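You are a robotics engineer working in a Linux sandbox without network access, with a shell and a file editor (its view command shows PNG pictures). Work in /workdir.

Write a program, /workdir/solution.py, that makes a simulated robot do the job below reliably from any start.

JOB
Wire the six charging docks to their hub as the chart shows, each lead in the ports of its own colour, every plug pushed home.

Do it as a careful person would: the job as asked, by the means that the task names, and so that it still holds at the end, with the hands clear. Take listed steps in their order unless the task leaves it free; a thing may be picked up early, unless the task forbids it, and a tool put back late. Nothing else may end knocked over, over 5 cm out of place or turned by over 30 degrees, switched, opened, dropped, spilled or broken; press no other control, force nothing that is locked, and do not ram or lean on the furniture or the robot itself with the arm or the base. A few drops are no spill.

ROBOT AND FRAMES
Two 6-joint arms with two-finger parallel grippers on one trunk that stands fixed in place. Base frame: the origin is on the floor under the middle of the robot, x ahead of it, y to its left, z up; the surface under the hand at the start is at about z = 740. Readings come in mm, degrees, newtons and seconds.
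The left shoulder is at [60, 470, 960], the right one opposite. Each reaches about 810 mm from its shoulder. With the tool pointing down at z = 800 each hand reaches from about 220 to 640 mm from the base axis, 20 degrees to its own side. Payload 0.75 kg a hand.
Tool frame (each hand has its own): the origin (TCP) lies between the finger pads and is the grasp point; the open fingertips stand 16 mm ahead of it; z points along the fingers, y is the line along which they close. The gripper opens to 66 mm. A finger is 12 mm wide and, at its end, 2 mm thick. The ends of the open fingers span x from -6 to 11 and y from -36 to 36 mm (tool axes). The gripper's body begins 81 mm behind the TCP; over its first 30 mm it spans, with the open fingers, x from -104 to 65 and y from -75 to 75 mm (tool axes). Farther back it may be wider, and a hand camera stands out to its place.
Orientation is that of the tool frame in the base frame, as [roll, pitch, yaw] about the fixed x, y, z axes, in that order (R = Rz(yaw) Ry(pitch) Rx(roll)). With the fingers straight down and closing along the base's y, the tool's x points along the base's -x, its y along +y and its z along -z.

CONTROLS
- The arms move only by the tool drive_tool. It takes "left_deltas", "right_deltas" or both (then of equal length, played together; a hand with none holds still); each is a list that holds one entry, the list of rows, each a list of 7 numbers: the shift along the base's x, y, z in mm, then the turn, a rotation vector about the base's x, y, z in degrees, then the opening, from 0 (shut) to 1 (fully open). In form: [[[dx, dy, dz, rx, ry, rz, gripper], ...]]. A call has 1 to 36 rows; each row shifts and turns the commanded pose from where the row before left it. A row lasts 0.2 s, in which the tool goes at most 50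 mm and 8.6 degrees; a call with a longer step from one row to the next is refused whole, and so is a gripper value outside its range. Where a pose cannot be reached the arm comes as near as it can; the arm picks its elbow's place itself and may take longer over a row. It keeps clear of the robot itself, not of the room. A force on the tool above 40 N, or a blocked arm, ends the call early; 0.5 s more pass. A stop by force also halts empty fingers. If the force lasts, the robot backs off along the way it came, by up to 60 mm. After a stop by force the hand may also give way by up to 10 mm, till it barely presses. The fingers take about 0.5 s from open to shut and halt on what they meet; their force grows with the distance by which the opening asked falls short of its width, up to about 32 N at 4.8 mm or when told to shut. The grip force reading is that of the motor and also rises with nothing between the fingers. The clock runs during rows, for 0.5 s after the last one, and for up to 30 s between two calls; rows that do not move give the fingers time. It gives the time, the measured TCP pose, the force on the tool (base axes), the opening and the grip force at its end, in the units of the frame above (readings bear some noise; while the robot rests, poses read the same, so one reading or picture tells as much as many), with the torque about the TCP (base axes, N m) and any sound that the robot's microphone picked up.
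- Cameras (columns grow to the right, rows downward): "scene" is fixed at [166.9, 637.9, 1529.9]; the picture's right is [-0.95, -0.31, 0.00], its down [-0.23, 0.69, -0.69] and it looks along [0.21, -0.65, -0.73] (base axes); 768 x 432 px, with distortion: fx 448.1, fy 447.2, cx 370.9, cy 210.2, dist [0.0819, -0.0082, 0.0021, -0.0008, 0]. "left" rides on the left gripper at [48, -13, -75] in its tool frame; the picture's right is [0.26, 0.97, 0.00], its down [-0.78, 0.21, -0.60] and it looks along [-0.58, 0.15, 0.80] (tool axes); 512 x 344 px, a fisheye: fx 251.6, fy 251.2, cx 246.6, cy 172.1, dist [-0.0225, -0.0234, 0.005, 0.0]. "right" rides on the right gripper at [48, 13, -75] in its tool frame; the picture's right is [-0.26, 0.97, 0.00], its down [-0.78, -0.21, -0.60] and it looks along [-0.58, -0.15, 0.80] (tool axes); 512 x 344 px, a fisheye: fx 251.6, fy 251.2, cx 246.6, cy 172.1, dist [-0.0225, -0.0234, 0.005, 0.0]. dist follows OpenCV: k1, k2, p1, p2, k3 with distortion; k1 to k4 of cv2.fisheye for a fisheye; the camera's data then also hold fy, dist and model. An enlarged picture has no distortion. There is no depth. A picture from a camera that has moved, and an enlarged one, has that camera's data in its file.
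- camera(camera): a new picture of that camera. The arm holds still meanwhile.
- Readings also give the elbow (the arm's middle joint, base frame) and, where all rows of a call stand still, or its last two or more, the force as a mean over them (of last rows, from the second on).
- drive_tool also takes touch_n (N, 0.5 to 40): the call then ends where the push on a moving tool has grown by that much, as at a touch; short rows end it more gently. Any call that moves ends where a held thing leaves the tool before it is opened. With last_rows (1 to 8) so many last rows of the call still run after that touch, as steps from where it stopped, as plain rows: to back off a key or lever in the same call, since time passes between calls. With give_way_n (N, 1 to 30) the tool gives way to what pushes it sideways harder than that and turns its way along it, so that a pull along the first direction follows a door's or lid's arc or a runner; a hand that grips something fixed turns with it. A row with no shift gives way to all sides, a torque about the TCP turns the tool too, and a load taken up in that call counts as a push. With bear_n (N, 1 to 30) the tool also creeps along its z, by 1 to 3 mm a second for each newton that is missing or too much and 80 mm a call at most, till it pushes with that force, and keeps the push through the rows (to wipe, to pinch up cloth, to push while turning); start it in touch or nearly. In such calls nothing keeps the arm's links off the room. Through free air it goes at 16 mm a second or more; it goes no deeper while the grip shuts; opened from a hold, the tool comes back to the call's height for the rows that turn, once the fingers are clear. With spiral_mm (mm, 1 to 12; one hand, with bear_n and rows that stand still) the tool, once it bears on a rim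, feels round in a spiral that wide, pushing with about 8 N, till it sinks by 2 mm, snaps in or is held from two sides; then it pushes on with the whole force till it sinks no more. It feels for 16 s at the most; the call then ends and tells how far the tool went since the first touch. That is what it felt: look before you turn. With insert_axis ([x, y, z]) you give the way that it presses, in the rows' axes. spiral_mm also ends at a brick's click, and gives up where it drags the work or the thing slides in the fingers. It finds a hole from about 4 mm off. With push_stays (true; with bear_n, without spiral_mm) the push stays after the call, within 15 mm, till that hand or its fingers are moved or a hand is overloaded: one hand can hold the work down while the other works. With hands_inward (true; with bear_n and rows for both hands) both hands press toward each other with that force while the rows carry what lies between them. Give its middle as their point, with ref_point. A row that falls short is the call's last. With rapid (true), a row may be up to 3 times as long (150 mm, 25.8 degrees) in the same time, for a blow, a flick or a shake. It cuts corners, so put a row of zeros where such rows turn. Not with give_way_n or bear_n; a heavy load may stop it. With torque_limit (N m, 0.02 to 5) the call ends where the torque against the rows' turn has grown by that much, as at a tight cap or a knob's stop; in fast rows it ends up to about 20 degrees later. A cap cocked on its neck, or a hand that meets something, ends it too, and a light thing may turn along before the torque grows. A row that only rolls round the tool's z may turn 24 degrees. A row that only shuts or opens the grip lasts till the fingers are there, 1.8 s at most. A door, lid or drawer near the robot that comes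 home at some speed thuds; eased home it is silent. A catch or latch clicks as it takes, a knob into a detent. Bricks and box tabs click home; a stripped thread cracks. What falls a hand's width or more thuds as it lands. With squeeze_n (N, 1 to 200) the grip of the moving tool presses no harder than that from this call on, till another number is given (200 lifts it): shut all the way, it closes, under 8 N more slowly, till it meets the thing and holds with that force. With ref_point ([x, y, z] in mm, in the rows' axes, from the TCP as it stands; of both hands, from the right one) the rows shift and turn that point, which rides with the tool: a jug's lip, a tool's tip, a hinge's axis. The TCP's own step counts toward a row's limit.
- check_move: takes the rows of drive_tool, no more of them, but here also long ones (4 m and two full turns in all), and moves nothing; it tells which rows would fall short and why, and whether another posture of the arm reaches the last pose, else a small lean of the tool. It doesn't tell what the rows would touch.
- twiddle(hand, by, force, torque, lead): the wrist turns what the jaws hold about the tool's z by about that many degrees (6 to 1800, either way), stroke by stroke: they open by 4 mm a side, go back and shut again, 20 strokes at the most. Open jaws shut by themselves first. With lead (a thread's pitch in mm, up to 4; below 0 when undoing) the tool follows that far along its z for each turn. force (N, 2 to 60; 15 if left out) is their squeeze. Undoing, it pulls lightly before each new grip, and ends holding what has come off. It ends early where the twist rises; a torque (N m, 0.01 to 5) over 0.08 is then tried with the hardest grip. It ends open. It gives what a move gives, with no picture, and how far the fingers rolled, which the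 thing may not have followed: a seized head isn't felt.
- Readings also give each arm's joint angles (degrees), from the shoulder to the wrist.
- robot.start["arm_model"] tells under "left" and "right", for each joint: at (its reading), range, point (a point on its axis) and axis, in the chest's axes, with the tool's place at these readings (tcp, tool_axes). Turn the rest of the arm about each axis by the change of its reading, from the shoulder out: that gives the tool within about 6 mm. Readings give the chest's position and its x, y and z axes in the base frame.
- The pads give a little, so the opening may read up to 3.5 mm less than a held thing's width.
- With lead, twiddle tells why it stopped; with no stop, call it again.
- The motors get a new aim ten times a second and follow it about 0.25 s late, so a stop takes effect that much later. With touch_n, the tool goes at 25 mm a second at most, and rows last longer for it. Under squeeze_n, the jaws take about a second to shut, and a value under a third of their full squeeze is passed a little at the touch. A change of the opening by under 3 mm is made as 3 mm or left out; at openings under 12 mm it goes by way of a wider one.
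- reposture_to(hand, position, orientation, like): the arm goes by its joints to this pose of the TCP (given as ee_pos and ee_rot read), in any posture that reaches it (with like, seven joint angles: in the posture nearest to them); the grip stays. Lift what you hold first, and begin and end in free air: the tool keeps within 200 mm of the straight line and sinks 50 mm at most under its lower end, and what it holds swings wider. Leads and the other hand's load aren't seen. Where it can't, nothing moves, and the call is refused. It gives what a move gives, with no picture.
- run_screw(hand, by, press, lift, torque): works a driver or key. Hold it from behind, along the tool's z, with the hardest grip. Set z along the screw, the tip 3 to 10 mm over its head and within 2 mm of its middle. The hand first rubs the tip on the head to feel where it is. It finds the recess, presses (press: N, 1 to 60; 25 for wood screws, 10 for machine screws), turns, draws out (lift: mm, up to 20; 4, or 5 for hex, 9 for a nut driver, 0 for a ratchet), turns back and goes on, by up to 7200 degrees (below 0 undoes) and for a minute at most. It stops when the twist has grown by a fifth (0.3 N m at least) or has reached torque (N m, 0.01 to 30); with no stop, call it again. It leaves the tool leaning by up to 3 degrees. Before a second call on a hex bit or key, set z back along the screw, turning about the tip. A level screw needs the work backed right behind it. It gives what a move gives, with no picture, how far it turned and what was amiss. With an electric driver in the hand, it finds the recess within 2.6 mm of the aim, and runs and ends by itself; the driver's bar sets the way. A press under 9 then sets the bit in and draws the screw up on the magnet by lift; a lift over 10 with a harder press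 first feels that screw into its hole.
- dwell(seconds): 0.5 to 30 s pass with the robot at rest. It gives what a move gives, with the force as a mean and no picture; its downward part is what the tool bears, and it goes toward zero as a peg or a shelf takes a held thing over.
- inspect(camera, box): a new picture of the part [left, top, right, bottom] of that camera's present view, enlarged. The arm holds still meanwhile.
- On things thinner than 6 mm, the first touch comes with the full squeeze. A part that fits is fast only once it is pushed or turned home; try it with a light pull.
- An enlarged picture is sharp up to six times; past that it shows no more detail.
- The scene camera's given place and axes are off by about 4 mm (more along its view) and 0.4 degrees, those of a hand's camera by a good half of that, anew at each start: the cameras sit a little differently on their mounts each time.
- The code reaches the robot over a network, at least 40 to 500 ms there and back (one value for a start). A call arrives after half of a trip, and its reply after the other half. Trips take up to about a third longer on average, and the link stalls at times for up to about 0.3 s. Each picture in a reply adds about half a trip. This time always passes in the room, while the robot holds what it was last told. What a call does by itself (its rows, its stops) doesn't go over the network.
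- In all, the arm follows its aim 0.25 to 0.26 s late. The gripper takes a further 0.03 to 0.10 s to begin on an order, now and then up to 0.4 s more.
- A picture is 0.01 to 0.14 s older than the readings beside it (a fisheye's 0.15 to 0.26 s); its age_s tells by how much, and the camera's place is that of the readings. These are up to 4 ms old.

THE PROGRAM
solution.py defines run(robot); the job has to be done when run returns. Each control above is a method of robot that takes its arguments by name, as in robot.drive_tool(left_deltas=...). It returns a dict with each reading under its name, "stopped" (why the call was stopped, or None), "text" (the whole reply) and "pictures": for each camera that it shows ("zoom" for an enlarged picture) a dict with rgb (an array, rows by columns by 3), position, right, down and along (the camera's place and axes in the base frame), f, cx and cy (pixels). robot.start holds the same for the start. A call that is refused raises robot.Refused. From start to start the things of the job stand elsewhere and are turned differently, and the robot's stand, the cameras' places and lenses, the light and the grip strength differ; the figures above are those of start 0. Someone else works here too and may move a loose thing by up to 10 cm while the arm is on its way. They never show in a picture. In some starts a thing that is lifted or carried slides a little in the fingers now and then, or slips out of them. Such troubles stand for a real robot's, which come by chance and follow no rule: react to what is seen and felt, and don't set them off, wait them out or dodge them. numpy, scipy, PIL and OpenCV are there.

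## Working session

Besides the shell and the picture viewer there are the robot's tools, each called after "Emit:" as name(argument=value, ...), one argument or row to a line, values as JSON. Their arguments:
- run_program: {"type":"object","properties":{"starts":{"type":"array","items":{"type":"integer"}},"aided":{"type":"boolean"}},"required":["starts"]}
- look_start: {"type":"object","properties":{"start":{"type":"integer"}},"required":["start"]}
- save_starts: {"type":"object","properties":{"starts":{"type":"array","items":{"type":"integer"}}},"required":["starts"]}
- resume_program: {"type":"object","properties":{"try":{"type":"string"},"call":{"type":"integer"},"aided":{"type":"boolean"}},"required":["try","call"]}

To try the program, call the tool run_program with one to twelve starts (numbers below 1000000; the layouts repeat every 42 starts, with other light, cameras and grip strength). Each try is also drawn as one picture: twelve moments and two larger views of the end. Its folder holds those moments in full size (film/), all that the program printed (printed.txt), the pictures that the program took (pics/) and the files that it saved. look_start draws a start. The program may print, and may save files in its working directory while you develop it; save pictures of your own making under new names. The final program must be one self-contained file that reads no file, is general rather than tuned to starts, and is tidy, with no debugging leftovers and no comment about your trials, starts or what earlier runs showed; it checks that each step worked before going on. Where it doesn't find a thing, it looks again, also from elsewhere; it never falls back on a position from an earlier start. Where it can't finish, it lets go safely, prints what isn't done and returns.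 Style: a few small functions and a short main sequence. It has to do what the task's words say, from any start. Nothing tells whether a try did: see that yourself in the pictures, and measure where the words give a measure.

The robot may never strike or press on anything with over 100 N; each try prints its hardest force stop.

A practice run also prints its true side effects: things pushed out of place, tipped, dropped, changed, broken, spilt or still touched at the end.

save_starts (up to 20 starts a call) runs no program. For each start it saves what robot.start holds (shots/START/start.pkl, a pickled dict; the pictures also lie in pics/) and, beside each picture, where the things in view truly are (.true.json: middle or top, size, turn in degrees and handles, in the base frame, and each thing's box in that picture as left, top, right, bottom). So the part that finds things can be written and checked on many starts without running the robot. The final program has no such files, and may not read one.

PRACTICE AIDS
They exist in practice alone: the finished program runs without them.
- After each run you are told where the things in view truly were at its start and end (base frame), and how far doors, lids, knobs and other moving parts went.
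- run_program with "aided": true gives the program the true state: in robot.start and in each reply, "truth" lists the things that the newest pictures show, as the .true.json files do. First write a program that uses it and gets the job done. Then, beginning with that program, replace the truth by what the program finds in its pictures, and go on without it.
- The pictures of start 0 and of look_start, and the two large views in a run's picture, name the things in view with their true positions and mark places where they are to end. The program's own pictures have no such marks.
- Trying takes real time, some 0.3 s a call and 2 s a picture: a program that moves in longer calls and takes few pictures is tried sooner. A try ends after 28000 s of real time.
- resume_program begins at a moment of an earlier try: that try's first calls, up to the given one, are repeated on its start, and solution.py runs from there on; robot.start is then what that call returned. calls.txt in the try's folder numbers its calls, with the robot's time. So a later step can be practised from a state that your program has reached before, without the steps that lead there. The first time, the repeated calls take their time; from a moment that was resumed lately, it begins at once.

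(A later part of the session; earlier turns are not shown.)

```bash
cd /workdir && cat parts/10_arm.py parts/20_sight.py
```

```text
import cv2
import numpy as np
from scipy.optimize import least_squares
from scipy.spatial.transform import Rotation

# ---------------------------------------------------------------- poses


def pose(position=(0, 0, 0), rotation=np.eye(3)):
    T = np.eye(4)
    T[:3, :3], T[:3, 3] = rotation, position
    return T


def turn(degrees):
    return Rotation.from_rotvec(degrees, degrees=True).as_matrix()


def euler(axes, degrees):
    return Rotation.from_euler(axes, degrees, degrees=True).as_matrix()


def turn_of(R):
    return Rotation.from_matrix(R[:3, :3]).as_rotvec(degrees=True)


def carry(T, points):
    return np.asarray(points, float) @ T[:3, :3].T + T[:3, 3]


def shifted(T, shift):
    return pose(T[:3, 3] + shift, T[:3, :3])


def step_between(A, B):
    """Shift and turn, in base axes, that lead from pose A to pose B."""
    return np.r_[B[:3, 3] - A[:3, 3], turn_of(B[:3, :3] @ A[:3, :3].T)]


def stepped(T, step):
    return pose(T[:3, 3] + step[:3], turn(step[3:]) @ T[:3, :3])


inv, norm = np.linalg.inv, np.linalg.norm

# ---------------------------------------------------------------- arms

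JOINTS = [0, 1, 3, 4, 5, 6]
PLAY = np.array([0.08, 1.1, 0.38, 0.01, 0.05, 0.01])    # degrees by which friction makes a joint trail
JITTER = np.array([0.05, 0.07, 0.1, 0.2, 0.12, 0.22])   # degrees by which like moves differ
FLEX = np.array([0.45, 0.15, 0.145, 0.95, 0.26, 1.0])   # degrees by which a joint gives per N m
SPARE = np.array([5, 5, 5, 8, 5, 8])                    # degrees kept from the joints' ends
FLANGE = turn([0, 90, 0])
MAX_OPENING = 66.0


class Setback(Exception):
    """A step didn't work out."""


class Arm:
    """One arm, driven with allowance for the friction, sag and reading errors of its joints."""

    def __init__(self, robot, side):
        self.robot, self.side, self.reading = robot, side, robot.start
        self.sign = 1 if side == "left" else -1
        model, chest = robot.start["arm_model"][side], np.round(robot.start["chest position"])
        points = np.array([*model["point"], model["tcp"]])[[1, 3, 5, 7]] + chest
        self.shoulder, self.links = points[0], norm(np.diff(points, axis=0), axis=1)
        self.limits = np.array(model["range"])[JOINTS].T + [SPARE, -SPARE]
        home = pose(points[3], turn(turn_of(np.array(model["tool_axes"]).T)))
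        self.senses, self.zero = np.array([-self.sign, 1, 1, -self.sign, 1, -self.sign]), 0
        self.zero = np.array(model["at"])[JOINTS] - self.postures(home)[0]
        self.aim, self.opening = self.read_tool(), MAX_OPENING
        self.sag, self.play = np.zeros(6), PLAY.copy()
        self.doubt = np.array([np.diag([1, (0.2 * p) ** 2]) for p in PLAY])
        self.lens = View(robot.start["pictures"][side])
        self.read_mount = inv(home) @ self.lens.pose
        self.error, self.mount = np.zeros(6), self.read_mount
        self.pad_sides, self.pad_depths = [], []

    def get(self, name):
        return np.array(self.reading[f"{self.side}_{name}"])

    def read_tool(self):
        return pose(self.get("ee_pos"), euler("xyz", self.get("ee_rot")))

    def joints(self):
        return self.solve(self.read_tool(), self.get("joint angles")[JOINTS]) + self.error

    def tool(self):
        return self.forward(self.joints())

    def forward(self, q):
        a = (q - self.zero) * self.senses
        upper, lower = euler("ZY", [a[0], a[1] - 90]), euler("ZY", [a[0], a[1] + a[2] - 90])
        flange = lower @ euler("XYX", a[3:])
        return pose(self.shoulder + self.links @ [upper[:, 0], lower[:, 0], flange[:, 0]], flange @ FLANGE)

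    def postures(self, T):
        """The joint angles, with the wrist bent either way, that put the tool at T."""
        (x, y, z), (a, b, _) = carry(T, [0, 0, -self.links[2]]) - self.shoulder, self.links
        bend = np.arccos(np.clip((x * x + y * y + z * z - a * a - b * b) / (2 * a * b), -1, 1))
        lift = np.arctan2(np.hypot(x, y), z) - np.arctan2(b * np.sin(bend), a + b * np.cos(bend))
        arm = np.degrees([np.arctan2(y, x), lift, bend])
        wrist = euler("ZY", [arm[0], arm[1] + arm[2] - 90]).T @ T[:3, :3] @ FLANGE.T
        a = np.r_[arm, Rotation.from_matrix(wrist).as_euler("XYX", degrees=True)]
        return (np.array([a, a * [1, 1, 1, 1, -1, 1] + [0, 0, 0, 180, 0, 180]]) * self.senses + self.zero + 180) % 360 - 180

    def solve(self, T, near):
        return near + min((self.postures(T) - near + 180) % 360 - 180, key=norm)

    def command(self, q, way=0):
        """The pose to ask for so that joints that turn this way come to rest at q."""
        return self.forward(q - self.error + self.sag + way * self.play)

    def strain(self, q, point, force):
        """How far the joints give at q when a point that rides with the tool pushes with this force."""
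        local = carry(inv(self.forward(q)), point)
        return FLEX * np.degrees([(carry(self.forward(q + d), local) - point) @ force for d in np.eye(6) / 1000])

    def went_through(self, reading):
        """Take in a reply; after a stop, the commanded pose is wherever the arm has got to."""
        self.reading = reading
        if reading["stopped"] or "out of reach" in reading["text"]:
            log("STOPPED", self.side, reading["stopped"], notes(reading))  # DBG
            self.aim = self.command(self.joints())
            self.doubt[:, 0, 0] += 1
            return False
        return True

    def send(self, aims):
        """Drive the commanded pose through these poses; False if the robot stopped short."""
        rows = []
        for aim in aims:
            step = step_between(self.aim, aim)
            n = int(max(norm(step[:3]) / 49, norm(step[3:]) / 8.4)) + 1
            rows += [[*(step / n), self.opening / MAX_OPENING]] * n
            self.aim = aim
        return all(self.went_through(self.robot.drive_tool(**{self.side + "_deltas": [rows[i:i + 36]]}))
                   for i in range(0, len(rows), 36))

    def learn(self, miss, way, travel):
        """Kalman update of each joint's sag and play from how far a move fell short."""
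        for j, P in enumerate(self.doubt):
            P += np.diag([(0.02 * travel) ** 2 + 0.02 ** 2, (0.002 * travel * PLAY[j]) ** 2])
            if way[j]:
                h = np.array([1, way[j]])
                gain = P @ h / (h @ P @ h + JITTER[j] ** 2)
                self.sag[j] += gain[0] * miss[j]
                self.play[j] = np.clip(self.play[j] + gain[1] * miss[j], 0.4 * PLAY[j], 1.8 * PLAY[j])
                P -= np.outer(gain, h @ P)

    def move(self, *goals, speed=15.0, free=True):
        """Go in straight lines through the goals (speed in mm a row), in free air unless told otherwise."""
        start = q = self.joints()
        here, aims = self.tool(), []
        for goal in goals:
            step = step_between(here, goal)
            n = int(max(norm(step[:3]) / speed, norm(step[3:]) / 6)) + 1
            for k in range(1, n + 1):
                last, q = q, self.solve(stepped(here, step * k / n), q)
                way = np.sign(q - last) * (abs(q - last) * n > 0.6 * JITTER)
                aims.append(self.command(q, way))
            here = goal
        if not self.send(aims + aims[-1:] * 3 + [self.command(q, way * [1, 0.2, 0.4, 1, 1, 1])]):
            raise Setback(f"the {self.side} arm stopped short")
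        if free:
            self.learn(q - self.joints(), way, abs(q - start).max())

    def swing(self, q):
        """Go by the joints to this posture."""
        change = q - self.joints()
        aim, like = self.command(q, np.sign(change)), np.insert(q - self.error, 2, 0)
        angles = Rotation.from_matrix(aim[:3, :3]).as_euler("xyz", degrees=True)
        try:
            reading = self.robot.reposture_to(hand=self.side, position=aim[:3, 3].tolist(),
                                              orientation=angles.tolist(), like=like.tolist())
        except self.robot.Refused as refusal:
            raise Setback(str(refusal))
        self.aim = aim
        if not self.went_through(reading) or abs(q - self.joints()).max() > 20:
            raise Setback(f"the {self.side} arm stopped short")
        self.learn(q - self.joints(), np.sign(change) * (abs(change) > 3), abs(change).max())

    def grip(self, opening):
        self.opening = opening
        self.send([self.aim] * 4)

    def look(self, point=None, span=0):
        """A picture from this hand; with a point, enlarged to about span mm round it."""
        if point is None:
            view = View(self.robot.camera(camera=self.side)["pictures"][self.side])
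        else:
            point = carry(inv(self.tool() @ self.mount), point)
            size = np.array(self.lens.rgb.shape[1::-1])
            half = np.clip(span / 2 * self.lens.focus[0] / norm(point), 30, size[1] / 2)
            middle = np.clip(self.lens.pixels(point), half, size - half)
            box = [int(c) for c in (*(middle - half), *(middle + half))]
            view = View(self.robot.inspect(camera=self.side, box=box)["pictures"]["zoom"])
        view.joints = self.solve(view.pose @ inv(self.read_mount), self.joints())
        view.pose = self.forward(view.joints + self.error) @ self.mount
        keep(self, view)  # DBG
        return view


# ---------------------------------------------------------------- sight

HUES = {"blue": (200, 245), "red": (345, 371), "yellow": (42, 68),
        "green": (95, 150), "orange": (15, 42), "purple": (255, 305)}
GAMMA = 2.2


class View:
    """A picture with its camera's model; pose leads from the camera's frame to the base's."""

    def __init__(self, picture):
        self.light = cv2.GaussianBlur((picture["rgb"] / np.float32(255)) ** GAMMA, (0, 0), 0.7)
        self.rgb = cv2.GaussianBlur(picture["rgb"].astype(np.float32), (0, 0), 0.7)
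        axes = np.c_[picture["right"], picture["down"], picture["along"]]
        self.pose = pose(picture["position"], turn(turn_of(axes)))
        self.focus = np.array([picture["f"], picture.get("fy", picture["f"])])
        self.centre = np.array([picture["cx"], picture["cy"]])
        self.bend = picture["dist"] if picture.get("model") == "fisheye" else None
        self.picture = picture  # DBG
        self.hsv, self.masks = cv2.cvtColor(self.rgb / 255, cv2.COLOR_RGB2HSV), {}

    def pixels(self, points):
        """Where points, given in the camera's frame, lie in the picture."""
        side, depth = points[..., :2], points[..., 2:]
        if self.bend is None:
            return side / np.maximum(depth, 1) * self.focus + self.centre
        off = norm(side, axis=-1, keepdims=True) + 1e-9
        angle = np.minimum(np.arctan2(off, depth), 1.5)
        return side / off * angle * np.polyval([*self.bend[::-1], 1], angle ** 2) * self.focus + self.centre

    def scale(self, point):
        """Pixels per mm at a point in the camera's frame."""
        return norm(self.pixels(point + np.eye(3)) - self.pixels(point)) / np.sqrt(2)

    def mask(self, colour):
        """How surely, from 0 to 1, each pixel has this colour."""
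        if colour not in self.masks:
            hue, sat, val = cv2.split(self.hsv)
            low, high = HUES[colour]
            hue = (hue - low + 20) % 360 - 20
            sure = ramp(np.minimum(hue, high - low - hue), -2, 2) * ramp(sat * val, 0.05, 0.1)
            if colour == "orange":
                glow = sat + 0.5 * val
                wood = np.median(glow[sure > 0.5]) if (sure > 0.5).any() else 0.9
                sure = sure * ramp(glow - min(wood, 0.98), 0.15, 0.25)
            self.masks[colour] = sure * ramp(sat, 0.35, 0.5)
        return self.masks[colour]


def ramp(x, low, high):
    return np.clip((x - low) / (high - low), 0, 1)


def sample(image, pixels):
    return cv2.remap(image, pixels.astype(np.float32), None, cv2.INTER_LINEAR)


def outline(view, T, points, spacing=1.0):
    """Points along the outline of a convex shape at T in the camera's frame, with outward normals."""
    pixels = view.pixels(carry(T, points))
    hull = cv2.convexHull(pixels.astype(np.float32), returnPoints=False)[:, 0]
    hull = np.r_[hull, hull[0]]
    along = np.r_[0, np.cumsum(norm(np.diff(points[hull], axis=0), axis=1))]
    at = np.arange(spacing / 2, along[-1], spacing)
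    edge = np.diff(pixels[hull], axis=0)[np.searchsorted(along, at) - 1]
    normals = edge[:, ::-1] * [1, -1] / (norm(edge, axis=1, keepdims=True) + 1e-9)
    return np.transpose([np.interp(at, along, c) for c in points[hull].T]), normals


def covered(view, points, pixels, margin):
    """Which pixels lie behind the convex body with these points in the camera's frame."""
    hull = cv2.convexHull(view.pixels(points).astype(np.float32))
    return np.array([cv2.pointPolygonTest(hull, p, True) > -margin for p in pixels.tolist()])


def edges(view, colour, pixels, normals, reach):
    """How far along each normal the colour ends (nan where it doesn't)."""
    steps = np.arange(-reach - 6, reach + 7)
    line = pixels[:, None] + steps[:, None] * normals[:, None]
    rgb, inside = sample(view.light, line), sample(view.mask(colour), line)
    slope = norm(rgb[:, 2:] - rgb[:, :-2], axis=2)
    drop = (inside[:, :-10] + inside[:, 2:-8] - inside[:, 8:-2] - inside[:, 10:]) / 2
    score = slope[:, 4:-4] * np.clip(drop, 0, 1) ** 2 * np.exp(-0.5 * (steps[5:-5] / reach) ** 2)
    row, best = np.arange(len(line))[:, None], score.argmax(axis=1)[:, None]
    near = best + 4 + np.arange(-3, 4)
    weight = np.maximum(slope[row, near] - 0.5 * slope[row, near].max(axis=1, keepdims=True), 0) + 1e-9
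    found = (weight * steps[near + 1]).sum(axis=1) / weight.sum(axis=1)
    framed = ((line > 0) & (line < np.array(view.rgb.shape[1::-1]) - 1))[row, near].all(axis=(1, 2))
    return np.where((drop[row, best][:, 0] > 0.4) & framed, found, np.nan)


def grid(step, *spans):
    """All shifts within plus and minus the spans along x, y and z."""
    return np.stack(np.meshgrid(*[np.arange(-(s // step), s // step + 1) * step for s in spans]), -1).reshape(-1, 3)


def search(view, shapes, T, shifts, margin):
    """Shift shapes from T (camera's frame) to where their colours lie most inside and least outside them."""
    scores, shifts = 0, shifts @ T[:3, :3].T
    for colour, points, sign in shapes:
        rim, normals = outline(view, T, points, 2.5 * margin)
        pixels = view.pixels(carry(T, rim) + shifts[:, None])
        out = sign * normals * margin * view.scale(T[:3, 3])
        mask = view.mask(colour)
        scores = scores + (sample(mask, pixels - out) - sample(mask, pixels + out)).mean(axis=1) / len(shapes)
    return scores.max(), shifted(T, shifts[scores.argmax()])


def nudged(T, x):
    return T @ pose(x[:3], turn(x[3:]))


def fit(view, shapes, guess, doubt, reaches=(4, 2, 1, 0.5, 0.5), screens=(), seen=None):
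    """Lay coloured shapes onto their edges in a picture, starting from a guess in the camera's frame.

    A shape is (colour, points, 1 for a blot or -1 for a hole); doubt is the guess's spread in mm and
    degrees along the shapes' axes. Outlines count where no screen covers them and where seen allows.
    Gives the pose, and how much of each outline matches.
    """
    x, doubt = np.zeros(6), np.array(doubt, float)
    for reach in reaches:
        T = nudged(guess, x)
        scale = view.scale(T[:3, 3])
        parts = [(outline(view, T, points), colour, sign) for colour, points, sign in shapes]
        points = np.concatenate([p for (p, _), _, _ in parts])
        normals = np.concatenate([n * sign for (_, n), _, sign in parts])
        owner = np.concatenate([[i] * len(p) for i, ((p, _), _, _) in enumerate(parts)])
        pixels = view.pixels(carry(T, points))
        found = np.concatenate([edges(view, colour, pixels[owner == i], normals[owner == i], int(reach * scale) + 2)
                                for i, (_, colour, _) in enumerate(parts)])
        shown = np.ones(len(points), bool) if seen is None else seen(view, T, points, owner)
        for screen in screens:
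            shown &= ~covered(view, screen, pixels, scale)
        use = np.isfinite(found) & shown

        def misses(x):
            return ((view.pixels(carry(nudged(guess, x), points[use])) - pixels[use]) * normals[use]).sum(1) - found[use]

        spread = max(0.25 * reach * scale, 0.5)
        for _ in range(4):
            miss = misses(x)
            J = np.transpose([(misses(x + d) - miss) / 0.01 for d in np.eye(6) * 0.01])
            weight = 1 / (1 + (miss / spread) ** 2) ** 2 / (2 * spread) ** 2
            x -= np.linalg.solve(J.T * weight @ J + np.diag(doubt ** -2), J.T * weight @ miss + x / doubt ** 2)
    hit = np.zeros(len(points))
    hit[use] = abs(misses(x)) < max(0.35 * scale, 1.0)
    if DEBUG is not None: DEBUG.append((view, view.pixels(carry(nudged(guess, x), points)), hit, shown, normals, pixels + normals * found[:, None]))  # DBG
    return nudged(guess, x), np.bincount(owner, hit) / np.maximum(np.bincount(owner, shown), 1)
DEBUG = None  # DBG
```

```bash
cd /workdir && cat parts/30_shapes.py parts/35_plan.py parts/40_find.py
```

```text
# ---------------------------------------------------------------- the things (mm)
# Ports and plugs share a frame: x into the port, z up, the origin on the face that the plug seats against.

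TABLE, PORT_HEIGHT, PITCH = 740.0, 30.0, 36.0
PLUG_LENGTH, PLUG_HEIGHT, METAL = 30.0, 12.0, 9.0
PLUG_WIDTH = {"flat": 17.0, "round": 13.0}
ROUNDING = {"flat": 2.0, "round": 4.0}


def plate(width, height, radius, centre=(0, 0, 0)):
    """Rim of a rounded rectangle across x."""
    a = np.radians(np.arange(3.75, 360, 7.5))
    ring = np.c_[0 * a, np.cos(a), np.sin(a)]
    return centre + ring * radius + np.sign(ring) * [0, width / 2 - radius, height / 2 - radius]


def plug_shapes(colour, kind):
    width, r = PLUG_WIDTH[kind], ROUNDING[kind]
    body = [plate(width - 2 * (r - s), PLUG_HEIGHT - 2 * (r - s), s, (x, 0, 0))
            for a in np.radians(np.linspace(0, 89, 7)) for s, d in [(r * np.cos(a), r - r * np.sin(a))]
            for x in (-d, d - PLUG_LENGTH)]
    sleeve = [plate(8, 8, 4, (-PLUG_LENGTH, 0, 0)), plate(5, 5, 2.5, (-PLUG_LENGTH - 10, 0, 0))]
    return [(colour, np.concatenate(body), 1), (colour, np.concatenate(sleeve), 1)]


def port_shapes(colour, kind, y=0.0):
    """The patch round a port, the mark on top of its housing, and the port's own rim."""
    if kind == "flat":
        patch, mark, hole = plate(28, 30, 2), plate(28, 24, 2)[:, ::-1] + [17.8, 0, 26.4], plate(14, 6.3, 0.1)
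    else:
        patch, mark, hole = plate(24, 24, 12), plate(56, 12.1, 2)[:, ::-1] + [10.7, 0, 16.15], plate(7.2, 7.2, 3.6)
    return [(colour, patch + [0, y, 0], 1), (colour, mark + [0, y, 0], 1), (colour, hole + [0, y, 0], -1)]


HUB_Y = {colour: (2.5 - i) * PITCH for i, colour in enumerate(HUES)}
HUB = [shape for colour, y in HUB_Y.items() for shape in port_shapes(colour, "flat", y)[:2]]


# ---------------------------------------------------------------- getting about

STAND_EDGE, STAND_TOP = 186.0, 910.0
STATION = [(0.0, 26.0), (62.0, 175.0)]  # front and top of the housings and of the devices, in the hub's frame
STATION_END = 385.0


def hand(position, yaw=0.0, tilt=0.0):
    """Tool pose with the fingers down, tilted to point ahead, and the camera behind them."""
    return pose(position, euler("ZY", [yaw, -tilt]) @ np.diag([-1.0, 1, -1]))


def finger(opening, side):
    """Corners of one finger in the tool's frame, from its tip up."""
    levels = ((16, -6, 6, 2), (-35, -25, 14, 22), (-60, -35, 24, 29))
    return np.array([[(x, side * (opening / 2 + y), z) for x in ends for y in (0, thick)] for z, *ends, thick in levels])


def hand_points(opening):
    """Points on the outside of the gripper, in the tool's frame."""
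    body = np.array([(-35, 76, -80), (15, 76, -80), (-35, 76, -110), (-116, 30, -118), (-97, 30, -92),
                     (62, 22, -85), (52, 22, -72), (35, 35, -150), (-35, 35, -150), (35, 35, -200)])
    fingers = [np.linspace(*finger(opening, side)[:2], 6).reshape(-1, 3) for side in (1, -1)]
    return np.r_[body, body * [1, -1, 1], *fingers, finger(opening, 1)[2], finger(opening, -1)[2]]


class Bench:
    """The two arms and what is known of the workplace."""

    def __init__(self, robot):
        self.arms = [Arm(robot, side) for side in ("left", "right")]
        self.hub = pose([420, -60, TABLE + PORT_HEIGHT])
        self.ports, self.last_seen, self.done = {}, {}, set()
        self.at_work, self.overview = None, None

    def clear(self, arm, q, opening, margin=3.0):
        """Whether the gripper is clear of the station, the table and the robot's stand."""
        local = hand_points(opening)
        points = carry(arm.forward(q), local)
        x, y, z = carry(inv(self.hub), points).T
        station = any(((abs(y) < STATION_END + margin) & (x > front - margin) & (z < top + margin)).any()
                      for front, top in STATION)
        x, _, z = carry(arm.command(q), local).T
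        stand = ((x < STAND_EDGE) & (z < STAND_TOP)).any()
        return not station and not stand and points[local[:, 2] < -50, 2].min() > TABLE + 14

    def posture(self, arm, poses, opening, wrist=10.0):
        """Joint angles at the first pose from which the arm can go straight on to the others, or None."""
        for first in sorted(arm.postures(poses[0]), key=lambda q: abs(q[3]) + 40 * (q[4] < 0)):
            qs = [arm.solve(T, first) for T in poses]
            if all((q > arm.limits[0]).all() and (q < arm.limits[1]).all() and q[2] - arm.zero[2] > 16
                   and wrist <= q[4] * np.sign(first[4]) < 110 and abs(q - first).max() < 50
                   and self.clear(arm, q, opening) for q in qs):
                return first
        return None

    def swing(self, arm, q):
        """Swing to a posture, by way of a higher one if the direct way isn't clear."""
        start = arm.joints()
        middle, width = (start + q) / 2, max(arm.opening, 20)
        lowest = min(arm.tool()[2, 3], arm.forward(q)[2, 3], TABLE + 70) - 5
        for lift in (0, 40, 80, 130, 200):
            via = arm.solve(shifted(arm.forward(middle), [np.clip(330 - arm.forward(middle)[0, 3], -lift / 3, lift / 3), 0, lift]), middle)
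            way = np.r_[np.linspace(start, via, 10)[2:], np.linspace(via, q, 10)[1:-2]]
            if all(self.clear(arm, p, width, 10) and arm.forward(p)[2, 3] > lowest for p in way):
                break
        log("swing", arm.side, lift, q)  # DBG
        if lift:
            arm.swing(via)
        arm.swing(q)

    def travel(self, arm, q):
        """Take this arm to a posture, with the other one out of its way."""
        if self.at_work not in (None, arm):
            self.park(self.at_work)
        self.at_work = arm
        self.swing(arm, q)

    def park(self, arm):
        self.swing(arm, self.posture(arm, [hand([320, 480 * arm.sign, 1020], 0, -10)], MAX_OPENING))
        self.at_work = None

    def visit(self, poses, arms=None):
        """Take an open hand to the first of the poses that an arm can reach; gives that arm, or None."""
        for T in poses:
            for arm in arms or sorted(self.arms, key=lambda arm: -arm.sign * T[1, 3] - 60 * (arm is self.at_work)):
                q = self.posture(arm, [T], MAX_OPENING, 0)
                if q is not None:
                    self.travel(arm, q)
                    if arm.opening < MAX_OPENING:
                        arm.grip(MAX_OPENING)
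                    return arm
        return None


# ---------------------------------------------------------------- finding things


def find_hub(bench, arm):
    """A picture from high up that shows the hub, and the hub's pose in the camera's frame."""
    for y, tilt in ((80, 35), (200, 30), (0, 35), (80, 20)):
        if bench.visit([hand([310, y * arm.sign, 1000], 0, tilt)], [arm]):
            view = arm.look()
            starts = [inv(view.pose) @ pose([520, 0, TABLE + PORT_HEIGHT + z], turn([0, 0, yaw]))
                      for yaw in range(-12, 13, 4) for z in (-15, 15)]
            _, T = max((search(view, HUB, T, grid(7, 160, 300, 0), 4) for T in starts), key=lambda r: r[0])
            T, match = fit(view, HUB, T, [20, 20, 20, 5, 5, 5], (6, 4, 3, 2, 1, 1))
            if match.mean() > 0.45:
                return view, T
    raise Setback("the hub was not found")


def adjust(sights, hub):
    """Find the arms' joint errors, their cameras' mounts and the hub's pose that explain all sights of the hub."""
    arms = list(sights)

    def unpack(x):
        return pose([*x[:2], TABLE + PORT_HEIGHT], turn([0, 0, x[2]])), zip(arms, x[3:].reshape(-1, 2, 6))

    def misses(x):
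        (hub, parts), out = unpack(x), []
        for arm, (error, mount) in parts:
            out += [error / [1, 1, 1, 4, 4, 4], mount / [1.5, 1.5, 1.5, 0.3, 0.3, 0.3]]
            for q, T in sights[arm]:
                seen = arm.forward(q + error) @ nudged(arm.read_mount, mount) @ T
                out.append(step_between(hub, seen) / [1, 1, 1, 0.4, 0.4, 0.4])
        return np.concatenate(out)

    found = least_squares(misses, np.r_[hub[:2, 3], np.zeros(1 + 12 * len(arms))], loss="soft_l1", f_scale=2, max_nfev=30)
    hub, parts = unpack(found.x)
    for arm, (error, mount) in parts:
        arm.error, arm.mount = error, nudged(arm.read_mount, mount)
    log("adjust", found.x, np.sqrt(np.mean(found.fun ** 2)))  # DBG
    return hub


def calibrate(bench):
    """Look at the hub with both hands from several sides, to place it and to correct the arms' readings."""
    sights = {}
    for arm in bench.arms:
        view, T = find_hub(bench, arm)
        sights[arm] = [(view.joints, T)]
        bench.hub = adjust(sights, view.pose @ T)
        for x, y, z, yaw, tilt in ((-130, 0, 130, 0, 40), (-110, 70, 70, -25, 25), (-110, -50, 70, 25, 25),
                                   (-100, 0, 65, 0, 25), (-60, 0, 150, 0, 10)):
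            spot = bench.hub @ hand([x, y * arm.sign, z], yaw * arm.sign, tilt)
            if bench.visit([shifted(spot, [-k, k * arm.sign, 0]) for k in range(0, 150, 15)], [arm]):
                view = arm.look(bench.hub[:3, 3], 230)
                _, T = search(view, HUB, inv(view.pose) @ bench.hub, grid(3, 15, 15, 9), 3)
                T, match = fit(view, HUB, T, [10, 10, 10, 3, 3, 3])
                if match.mean() > 0.3:
                    sights[arm].append((view.joints, T))
                    bench.hub = adjust(sights, bench.hub)
    bench.ports.update({(colour, "flat"): bench.hub @ pose([0, y, 0]) for colour, y in HUB_Y.items()})


def find_docks(bench):
    """Find each dock's port by its coloured marks, on either side of the hub."""
    for y in (-250, 250, -190, 190, -330, 330):
        missing = [colour for colour in HUES if (colour, "round") not in bench.ports]
        arm = missing and bench.visit([bench.hub @ hand([-120, y, 150], 0, 35)])
        if not arm:
            continue
        wide = arm.look()
        for colour in missing:
            shapes, row = port_shapes(colour, "round"), bench.hub @ pose([0, 290 * np.sign(y), 0])
            score, T = search(wide, shapes[:2], inv(wide.pose) @ row, grid(3, 30, 160, 6), 2.5)
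            if score > 0.5:
                view = arm.look(carry(wide.pose, T[:3, 3]), 100)
                T, match = fit(view, shapes, inv(view.pose) @ wide.pose @ T, [5, 5, 5, 1, 1, 2])
                log("dock", colour, round(score, 2), step_between(bench.hub, view.pose @ T)[:3], match)  # DBG
                if match[0] > 0.6:
                    bench.ports[colour, "round"] = pose((view.pose @ T)[:3, 3], bench.hub[:3, :3])


def on_table(view, colour, x, y):
    """How surely the picture shows this colour at these places on the table."""
    places = np.dstack([x, y, np.full_like(x, TABLE + PLUG_HEIGHT / 2)])
    return sample(view.mask(colour), view.pixels(carry(inv(view.pose), places)))


def blots(view, colour):
    """Places on the table where this colour lies thicker than a cord."""
    x, y = np.meshgrid(np.arange(150, 780, 1.5), np.arange(-850, 850, 1.5))
    depth = cv2.distanceTransform((on_table(view, colour, x, y) > 0.5).astype(np.uint8), cv2.DIST_L2, 5) * 1.5
    count, labels, stats, middles = cv2.connectedComponentsWithStats((depth > 4.5).astype(np.uint8))
    return [np.r_[middles[i] * 1.5 + [150, -850], TABLE + PLUG_HEIGHT / 2]
            for i in range(1, count) if 6 < stats[i, cv2.CC_STAT_AREA] < 600]


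def free_outline(view, T, points, owner):
    """The parts of a plug's outline where body, sleeve and cord don't run into each other."""
    pixels, margin = view.pixels(carry(T, points)), 0.3 * view.scale(T[:3, 3])
    body = np.r_[points[owner == 0], plate(8, 8, 4, (-PLUG_LENGTH, 0, 0))]
    tail = np.r_[points[owner == 1], plate(4, 4, 2, (-PLUG_LENGTH - 13, 0, 0))]
    end = (points[:, 0] < -PLUG_LENGTH - 9.9) & (abs(points[:, 1]) < 2.2)
    return ~np.where(owner == 0, covered(view, carry(T, tail), pixels, margin),
                     covered(view, carry(T, body), pixels, margin) | end)


def fit_lying(view, colour, middle):
    """Match, kind and pose of a plug that lies on the table about here."""
    results = []
    for kind, roll in (("flat", 0), ("round", 0), ("flat", 90)):
        shapes, height = plug_shapes(colour, kind), PLUG_WIDTH[kind] if roll else PLUG_HEIGHT
        starts = [pose([*middle[:2], TABLE + height / 2], euler("ZX", [yaw, roll])) @ pose([PLUG_LENGTH / 2, 0, 0])
                  for yaw in range(0, 360, 15)]
        shifts = grid(2, 8, 8, 0) @ turn([roll, 0, 0])
        for _, T in sorted((search(view, shapes, inv(view.pose) @ T, shifts, 1.5) for T in starts), key=lambda r: -r[0])[:2]:
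            T, match = fit(view, shapes, T, [3, 3, 3, 5, 5, 5], (3, 2, 1, 0.5), seen=free_outline)
            results.append((0.7 * match[0] + 0.3 * match[1] - 0.1 * bool(roll), kind, view.pose @ T))
    best = max(results, key=lambda r: r[0])
    log("lying", colour, best[1], np.array([m for m, k, _ in results]), carry(best[2], [-15.5, 0, 0]), rpy(best[2]))  # DBG
    return best


def find_plug(bench, colour, kind):
    """Pose of a loose plug; the table is searched from the place where it was last seen outward."""
    port = bench.ports[colour, kind]
    guess = bench.last_seen.get((colour, kind), carry(port, [-130, 0.3 * (port[1, 3] - bench.hub[1, 3]), 0]))
    spots = [(x, y, tilt, ahead) for y in range(-600, 601, 150)
             for x, tilt, ahead in ((320, -15, 290), (320, 12, 420), (390, 18, 560))]
    tried = []
    for x, y, tilt, _ in sorted(spots, key=lambda s: norm(guess[:2] - [s[3], s[1]]))[:16]:
        arm = bench.visit([hand([x, y, 1000], 0, tilt)])
        if arm is None:
            continue
        TAG[0] = "wide"  # DBG
        bench.overview = arm.look()
        TAG[0] = "blot"  # DBG
        for middle in sorted(blots(bench.overview, colour), key=lambda m: norm(m - guess)):
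            x, y, _ = carry(inv(bench.hub), middle)
            if (x < -5 or abs(y) > STATION_END) and sum(norm(middle - m) < 15 for m in tried) < 3:
                tried.append(middle)
                match, found, T = fit_lying(arm.look(middle, 70), colour, middle)
                if match > 0.5:
                    bench.last_seen[colour, found] = middle
                    if found == kind:
                        return T
    raise Setback("it was not found")
```

```bash
cd /workdir && cat parts/50_work.py dbg.py build.sh vl.py vd.py; ls parts
```

```text
# ---------------------------------------------------------------- taking a plug and laying it down

HOVER = 55.0
TILTS = (25, 30, 20, 35, 40, 45)


def grip_pose(tilt, lean=0.0, twist=0.0, opening=28.0):
    """The tool's pose in the frame of a lying plug, with the fingertips on the table."""
    R = euler("ZX", [twist, lean]) @ hand((0, 0, 0), 0, tilt)[:3, :3]
    tips = np.r_[finger(opening, 1)[0], finger(opening, -1)[0]] - [0, 0, 12]
    return pose([-16, 0, -PLUG_HEIGHT / 2 - (tips @ R[2]).min()], R) @ pose([0, 0, -12])


def on_its_side(plug):
    return abs(plug[2, 1]) > 0.7


def levelled(plug):
    """The frame in which a plug is gripped: level, and half a plug's height above what it lies on."""
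    level = turn([0, 0, np.degrees(np.arctan2(plug[1, 0], plug[0, 0]))])
    middle = carry(plug, [-PLUG_LENGTH / 2, 0, 0]) - [0, 0, 2.5 * on_its_side(plug)]
    return pose(middle, level) @ pose([PLUG_LENGTH / 2, 0, 0])


def way_in(arm, port, grip):
    """Tool poses for plugging in: beside the port's axis, on it, home, and lifted off."""
    return [port @ pose(shift) @ grip for shift in ([-55, 32 * arm.sign, 12], [-38, 0, 0], [0, 0, 0], [-10, 0, 45])]


def way_down(place, grip):
    return [shifted(place @ grip, [0, 0, HOVER]), place @ grip]


def direct_grips(bench, port):
    """Arms and tilts with which a plug can be put into this port, the best first."""
    return [(arm, tilt) for tilt in TILTS for arm in bench.arms
            if bench.posture(arm, way_in(arm, port, grip_pose(tilt)), 20, 12) is not None]


def choose_grip(bench, plug, direct):
    """Arm and (tilt, lean, twist) to take a plug with, and whether that grip serves for plugging it in."""
    options = [(arm, (tilt, lean, 0), True) for leans in ((0,), (6, -6), (12, -12))
               for arm, tilt in direct for lean in leans if not on_its_side(plug)]
    others = [(tilt, lean, twist + back) for tilt in (20, 10, 0, 32, 44) for lean in (0, 8, -8, 15, -15, 22, -22)
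              for twist in (0, 15, -15, 30, -30) for back in (0, 180)]
    others.sort(key=lambda g: abs(g[0] - 20) / 4 + abs(g[1]) + abs((g[2] + 90) % 180 - 90) * 0.7 + g[2] / 60)
    for arm, angles, serves in options + [(arm, angles, False) for angles in others for arm in bench.arms]:
        q = bench.posture(arm, way_down(levelled(plug), grip_pose(*angles)), 30)
        if q is not None:
            return arm, q, angles, serves
    raise Setback("no hand can take it where it lies")


def pick(bench, arm, q, colour, kind, plug, angles):
    """Take a plug off the table; gives its expected pose in the hand camera's frame."""
    side, depth = np.median(arm.pad_sides or [0]), np.median(arm.pad_depths or [-3])
    opening = PLUG_WIDTH[kind] + (10 if arm.pad_sides else 18) + 12 * abs(np.sin(np.radians(angles[2])))
    grip = grip_pose(*angles, opening) @ pose([0, -side, 0])
    bench.travel(arm, q)
    TAG[0] = "hover"  # DBG
    arm.opening = 50
    for height in (HOVER, 22):
        arm.move(shifted(levelled(plug) @ grip, [0, 0, height]))
        middle = carry(plug, [-PLUG_LENGTH / 2, 0, 0])
        match, found, seen = fit_lying(arm.look(middle, 75), colour, middle)
        if match < 0.45 or found != kind or levelled(seen)[:3, 0] @ plug[:3, 0] < 0.95:
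            arm.move(shifted(arm.tool(), [0, 0, HOVER - height]))
            raise Setback("it doesn't lie as it was seen")
        plug = seen
    goal, arm.opening = levelled(plug) @ grip, opening
    arm.move(shifted(goal, [0, 0, 15]), speed=4)
    arm.move(shifted(goal, [0, 0, depth - 1.5]), speed=5, free=False)
    show(arm, goal, "down")  # DBG
    if abs(angles[1]) < 10:
        arm.pad_depths.append(arm.tool()[2, 3] - goal[2, 3])
    arm.grip(0)
    held = inv(arm.tool()) @ levelled(plug)
    held = inv(arm.mount) @ pose([held[0, 3], side, held[2, 3]], inv(grip_pose(angles[0]))[:3, :3])
    show(arm, goal, "shut")  # DBG
    arm.move(shifted(goal, [0, 0, HOVER] - 8 * levelled(plug)[:3, 0]), speed=10)
    return held


def holds(arm):
    return arm.opening == 0 and arm.get("grip_width") > 7


def lay_down(bench, arm, colour, kind, angles, tip=False):
    """Lay the held plug on a bare spot from which it can be plugged in; with tip, so that it falls flat."""
    port = bench.ports[colour, kind]
    direct, others = direct_grips(bench, port), [c for c in HUES if c != colour]
    x, y = np.meshgrid(np.arange(-45, 12, 3.0), np.arange(-22, 23, 3.0))

    def cost(place):
        points = carry(place, np.dstack([x, y, 0 * x]))
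        clutter = sum(on_table(bench.overview, c, points[..., 0], points[..., 1]).mean() for c in others)
        return norm(place[:3, 3] - port[:3, 3]) + 2000 * clutter + 40 * abs(place[1, 0])

    places = [port @ pose([ahead, aside, PLUG_HEIGHT / 2 - PORT_HEIGHT], turn([0, 0, yaw]))
              for ahead in range(-70, -200, -30) for aside in range(-180, 181, 30) for yaw in (0, 45, -45, 90, -90)]
    grips = [grip_pose(angles[0], lean, 180 * (angles[2] > 90), 18) for lean in ((40, -40) if tip else (0,))]
    for strict in (True, False):
        for place in sorted(places, key=cost):
            if strict and all(bench.posture(a, way_down(place, grip_pose(t)), 30) is None for a, t in direct):
                continue
            for grip in grips:
                q = bench.posture(arm, way_down(place, grip), 30)
                if q is not None:
                    log("lay down", carry(inv(port), place[:3, 3]), rpy(place), strict)  # DBG
                    bench.travel(arm, q)
                    bench.last_seen[colour, kind] = place[:3, 3]
                    return release(arm, place @ grip)
    raise Setback("there is no place to lay it down")


def release(arm, goal):
    """Lower the hand to the goal, let go and rise again."""
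    arm.move(shifted(goal, [0, 0, np.median(arm.pad_depths or [0]) + 1]), speed=8, free=False)
    arm.grip(30)
    arm.move(shifted(goal, [0, 0, HOVER]), speed=10)


# ---------------------------------------------------------------- plugging in

OFFSETS = ((0, 0), (0, 0), (0, 1.3), (0, -1.3), (1, 0), (-1, 0))
FORCES = (0, 8, 14, 19, 23, 27, 30)


def between_fingers(view, T, points, owner):
    """The parts of a held plug's outline that the fingers neither hide nor shade."""
    shaded = (abs(points[:, 1]) > 4) & (points[:, 0] > -26) & (points[:, 0] < -3)
    return free_outline(view, T, points, owner) & ~shaded


def measure_held(arm, colour, kind, held):
    """Pose of the held plug in the hand camera's frame."""
    if not holds(arm):
        raise Setback("it is not in the fingers")
    TAG[0] = "held"  # DBG
    view, shapes = arm.look(carry(arm.tool() @ arm.mount @ held, [-18, 0, 0]), 60), plug_shapes(colour, kind)
    results = []
    for pitch in (0, -10, 10, -22, 22):
        start = held @ pose([-16, 0, 0], turn([0, pitch, 0])) @ pose([16, 0, 0])
        _, T = search(view, shapes, start, grid(1, 5, 2 if arm.pad_sides else 6, 4), 1.2)
        T, match = fit(view, shapes, T, [2, 2, 2, 1 if kind == "flat" else 10, 4, 1], (2, 1, 0.5, 0.5), seen=between_fingers)
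        results.append((match.mean(), T))
        if match.mean() > 0.8:
            break
    match, T = max(results, key=lambda r: r[0])
    log("held", np.array([m for m, _ in results]), step_between(np.eye(4), inv(held) @ T), arm.get("grip_width"))  # DBG
    LOG[-1].update(H=T, H0=held, key=(colour, kind))  # DBG
    if match < 0.5 or abs(arm.get("grip_width") - PLUG_WIDTH[kind] + 1.2) > 1.8:
        raise Setback("it doesn't sit well in the fingers")
    arm.pad_sides.append(carry(arm.mount @ T, [-16, 0, 0])[1])
    return T


def measure_port(arm, view, colour, kind, port, plug):
    """Pose of a port in the camera's frame, seen past the fingers and a plug; and how well it matches."""
    shapes = port_shapes(colour, kind)
    pads = inv(arm.mount) @ pose([0, np.median(arm.pad_sides or [0]), 0])
    screens = [carry(pads, finger(arm.get("grip_width"), side).reshape(-1, 3)) for side in (1, -1)]
    screens.append(carry(plug, plug_shapes(colour, kind)[0][1]))
    _, T = search(view, shapes, inv(view.pose) @ port, grid(1, 6, 7, 5), 1.2)
    T, match = fit(view, shapes, T, [4, 4, 4, 0.4, 0.4, 0.4], (2, 1, 0.5, 0.5), screens)
    log("port", step_between(port, view.pose @ T)[:3], match)  # DBG
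    LOG[-1].update(T=T, H=plug, key=(colour, kind))  # DBG
    return T, np.sort(match)[1:].mean()


def push(arm, port, seat):
    """Push the plug along the port's axis, harder and harder; True once it is heard to snap home."""
    axis = port[:3, 0]
    for force in FORCES:
        depth = (arm.tool()[:3, 3] - seat[:3, 3]) @ axis
        goal = shifted(seat, axis * np.clip(depth + 2, -7, 0))
        q = arm.solve(goal, arm.joints())
        way = np.sign(q - arm.solve(shifted(goal, -5 * axis), q))
        step = step_between(arm.aim, arm.command(q + arm.strain(q, port[:3, 3], force * axis), way))
        went = arm.send([stepped(arm.aim, step * min(k / 3, 1)) for k in range(1, 6)])
        log("  push", force, step_between(seat, arm.tool())[:3], arm.get("ft_force"), notes(arm.reading) or "")  # DBG
        snapped = "snap" in arm.reading["text"]
        if snapped or not went or norm(arm.get("ft_force")) > 35:
            break
    arm.move(arm.tool(), free=False)
    LOG[-1].update(snapped=snapped, seat=arm.tool() @ arm.mount)  # DBG
    return snapped


def insert(bench, arm, colour, kind, held):
    """Put the held plug into its port and let go of it; a miss is drawn back and tried a little aside."""
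    port = bench.ports[colour, kind]

    def grip():
        upright = held if kind == "flat" else held @ pose(rotation=turn([-roll_of(arm.mount @ held), 0, 0]))
        return inv(arm.mount @ upright)

    for attempt, (dy, dz) in enumerate(OFFSETS):
        if attempt == 0:
            q = bench.posture(arm, way_in(arm, port, grip()), 20, 8)
            if q is None:
                raise Setback("the port is out of reach with this grip")
            bench.travel(arm, q)
        else:
            arm.move(shifted(arm.tool(), -30 * port[:3, 0]), way_in(arm, port, grip())[0], speed=6)
        held = measure_held(arm, colour, kind, held)
        if bench.posture(arm, way_in(arm, port, grip()), 20, 6) is None:
            raise Setback("it has slid too far in the fingers")
        arm.move(way_in(arm, port, grip())[1], speed=8)
        TAG[0] = "port"  # DBG
        view = arm.look(carry(port, [0, 0, 3]), 80)
        T, match = measure_port(arm, view, colour, kind, port, held)
        if match < 0.4:
            continue
        port = pose((view.pose @ T)[:3, 3], port[:3, :3])
        seat = port @ pose([0, dy, dz]) @ grip()
        arm.move(shifted(seat, -24 * port[:3, 0]), speed=5)
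        arm.move(shifted(seat, -14 * port[:3, 0]), speed=3)
        log("  from", step_between(seat, arm.tool()))  # DBG
        if push(arm, port, seat):
            arm.grip(PLUG_WIDTH[kind] + 10)
            arm.move(shifted(arm.tool(), port[:3, :3] @ [-10, 0, 45]), speed=8)
            return
    raise Setback("it doesn't go in")


def roll_of(held):
    """How far a plug, given in the tool's frame, is rolled out of square with the fingers."""
    return np.degrees(np.arctan2(-held[1, 2], held[1, 1]))


def is_home(bench, colour, kind):
    """Look down on a port: whether its plug sits in it with no gap."""
    port, shapes = bench.ports[colour, kind], plug_shapes(colour, kind)
    arm = bench.visit([port @ hand([x, 0, 65], 0, tilt) for x, tilt in ((-30, 20), (-45, 30), (-60, 42))])
    TAG[0] = "check"  # DBG
    view = arm.look(carry(port, [-12, 0, 5]), 95)
    T, match = measure_port(arm, view, colour, kind, port, inv(view.pose) @ port)
    _, plug = search(view, shapes, T, grid(0.5, 10, 0, 0), 1.0)
    plug, sure = fit(view, shapes, plug, [3, 0.4, 0.4, 1 if kind == "flat" else 15, 1, 1], (2, 1, 0.5), seen=free_outline)
    log("home?", step_between(np.eye(4), inv(T) @ plug), sure)  # DBG
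    return match > 0.3 and sure[0] > 0.35 and (inv(T) @ plug)[0, 3] > -1.5


def connect(bench, colour, kind):
    """Find a plug and plug it in, by way of a better place on the table if need be."""
    for _ in range(6):
        arm = None
        try:
            plug = find_plug(bench, colour, kind)
            arm, q, angles, serves = choose_grip(bench, plug, direct_grips(bench, bench.ports[colour, kind]))
            log("GRIP", colour, kind, arm.side, angles, serves, arm.reading["t"])  # DBG
            held = pick(bench, arm, q, colour, kind, plug, angles)
            if not holds(arm):
                raise Setback("the fingers missed it")
            if not serves:
                lay_down(bench, arm, colour, kind, angles, on_its_side(plug))
                continue
            insert(bench, arm, colour, kind, held)
            if is_home(bench, colour, kind):
                return True
            log("NOT HOME")  # DBG
        except Setback as setback:
            log("SETBACK", setback)  # DBG
            if arm and holds(arm):
                lay_down(bench, arm, colour, kind, angles)
    return False


def run(robot):
    bench = Bench(robot)
    try:
        for arm in bench.arms:
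            bench.park(arm)
        calibrate(bench)
        find_docks(bench)
        LOG[0].update(hub=bench.hub, ports=bench.ports)  # DBG
        reach = {key: abs(carry(inv(bench.hub), T[:3, 3])[1]) for key, T in bench.ports.items()}
        side = {key: carry(inv(bench.hub), T[:3, 3])[1] > 0 for key, T in bench.ports.items()}
        for key in sorted(reach, key=lambda key: (key[1], side[key], reach[key] * (-1 if key[1] == "flat" else 1))):
            ok = connect(bench, *key)
            log("RESULT", key, ok)  # DBG
        good = [is_home(bench, *key) for key in bench.ports]
        print("home", sum(good), [key for key, g in zip(bench.ports, good) if not g])
        bench.park(bench.at_work)
    finally:
        save()  # DBG


import pickle, time, glob
np.set_printoptions(precision=2,suppress=True,linewidth=200,legacy='1.25')
LOG=[]; TAG=['']; TXT=[]
def log(*a): TXT.append(f'[{len(LOG)-1}] '+' '.join(str(x) for x in a))
def keep(a,v): LOG.append(dict(tag=TAG[0],cam=a.side,pic={k:x for k,x in v.picture.items() if k!='rgb'},pose=v.pose,mount=a.mount,tool=a.tool(),q=a.joints(),w=float(a.get('grip_width')),t=a.reading['t']))
def show(a,G=None,t=''): log(t,a.reading['t'],'' if G is None else step_between(G,a.tool())[:3],'F',a.get('ft_force'),'w',a.get('grip_width'),a.reading['stopped'] or '',notes(a.reading) or '')
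def save():
    pickle.dump(LOG,open('log.pkl','wb')); open('log.txt','w').write('\n'.join(TXT)+'\n')
    print({k:sum(k in t for t in TXT) for k in ('GRIP','  from','SETBACK','STOPPED','NOT HOME','lay down')})
def notes(r): return [x for x in r['text'].split('\n') if not x.startswith(('left_','right_','t:','chest','left joints','right joints'))]
def rpy(T): return Rotation.from_matrix(T[:3,:3]).as_euler('xyz',degrees=True)
def load(run):
    run=glob.glob(f'/workdir/runs/{run}')[0]; L=pickle.load(open(run+'/log.pkl','rb'))
    fs=[f for f in sorted(glob.glob(run+'/pics/*.png'),key=lambda f:int(f.split('/')[-1].split('_')[0])) if '/000_' not in f]
    for e,f in zip(L,fs): e['file']=f
    return L
def getview(e):
    v=View(dict(e['pic'],rgb=cv2.imread(e['file'])[...,::-1])); v.pose=e['pose']; return v
#!/bin/bash
cd /workdir; cat parts/*.py "$@" > solution.py; python3 -m py_compile solution.py
import sys
from solution import load
from mont import *
L=load(sys.argv[1]); ims=[]
for k in eval(sys.argv[2]):
    im=cv2.imread(L[k]['file']); cv2.putText(im,f"{k} {L[k]['tag']}",(3,20),0,.8,(255,255,255),2); ims.append(im)
mont(ims,int(sys.argv[3]),'v/a.png',float(sys.argv[4]) if len(sys.argv)>4 else 1)
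import cv2,numpy as np
def draw(d,crop=None,size=512):
    view,px,hit,shown,n,f=d; im=np.clip(view.rgb[...,::-1]**.7*255**.3,0,255).astype(np.uint8)
    lo=np.zeros(2); s=size/max(im.shape[:2])
    if crop: 
        c=(px.max(0)+px.min(0))/2; w=(px.max(0)-px.min(0)).max()*crop; lo=c-w/2; s=size/w
    im=cv2.warpAffine(im,np.array([[s,0,-lo[0]*s],[0,s,-lo[1]*s]]),(size,size),flags=cv2.INTER_CUBIC)
    for p,h,sh in zip(px,hit,shown):
        q=(p-lo)*s
        if abs(q).max()<5000: cv2.circle(im,tuple((q*16).astype(int).tolist()),18,(255,255,255) if h else (255,0,255) if sh else (128,128,0),-1,cv2.LINE_AA,4)
    return im
10_arm.py
20_sight.py
30_shapes.py
35_plan.py
40_find.py
50_work.py
```

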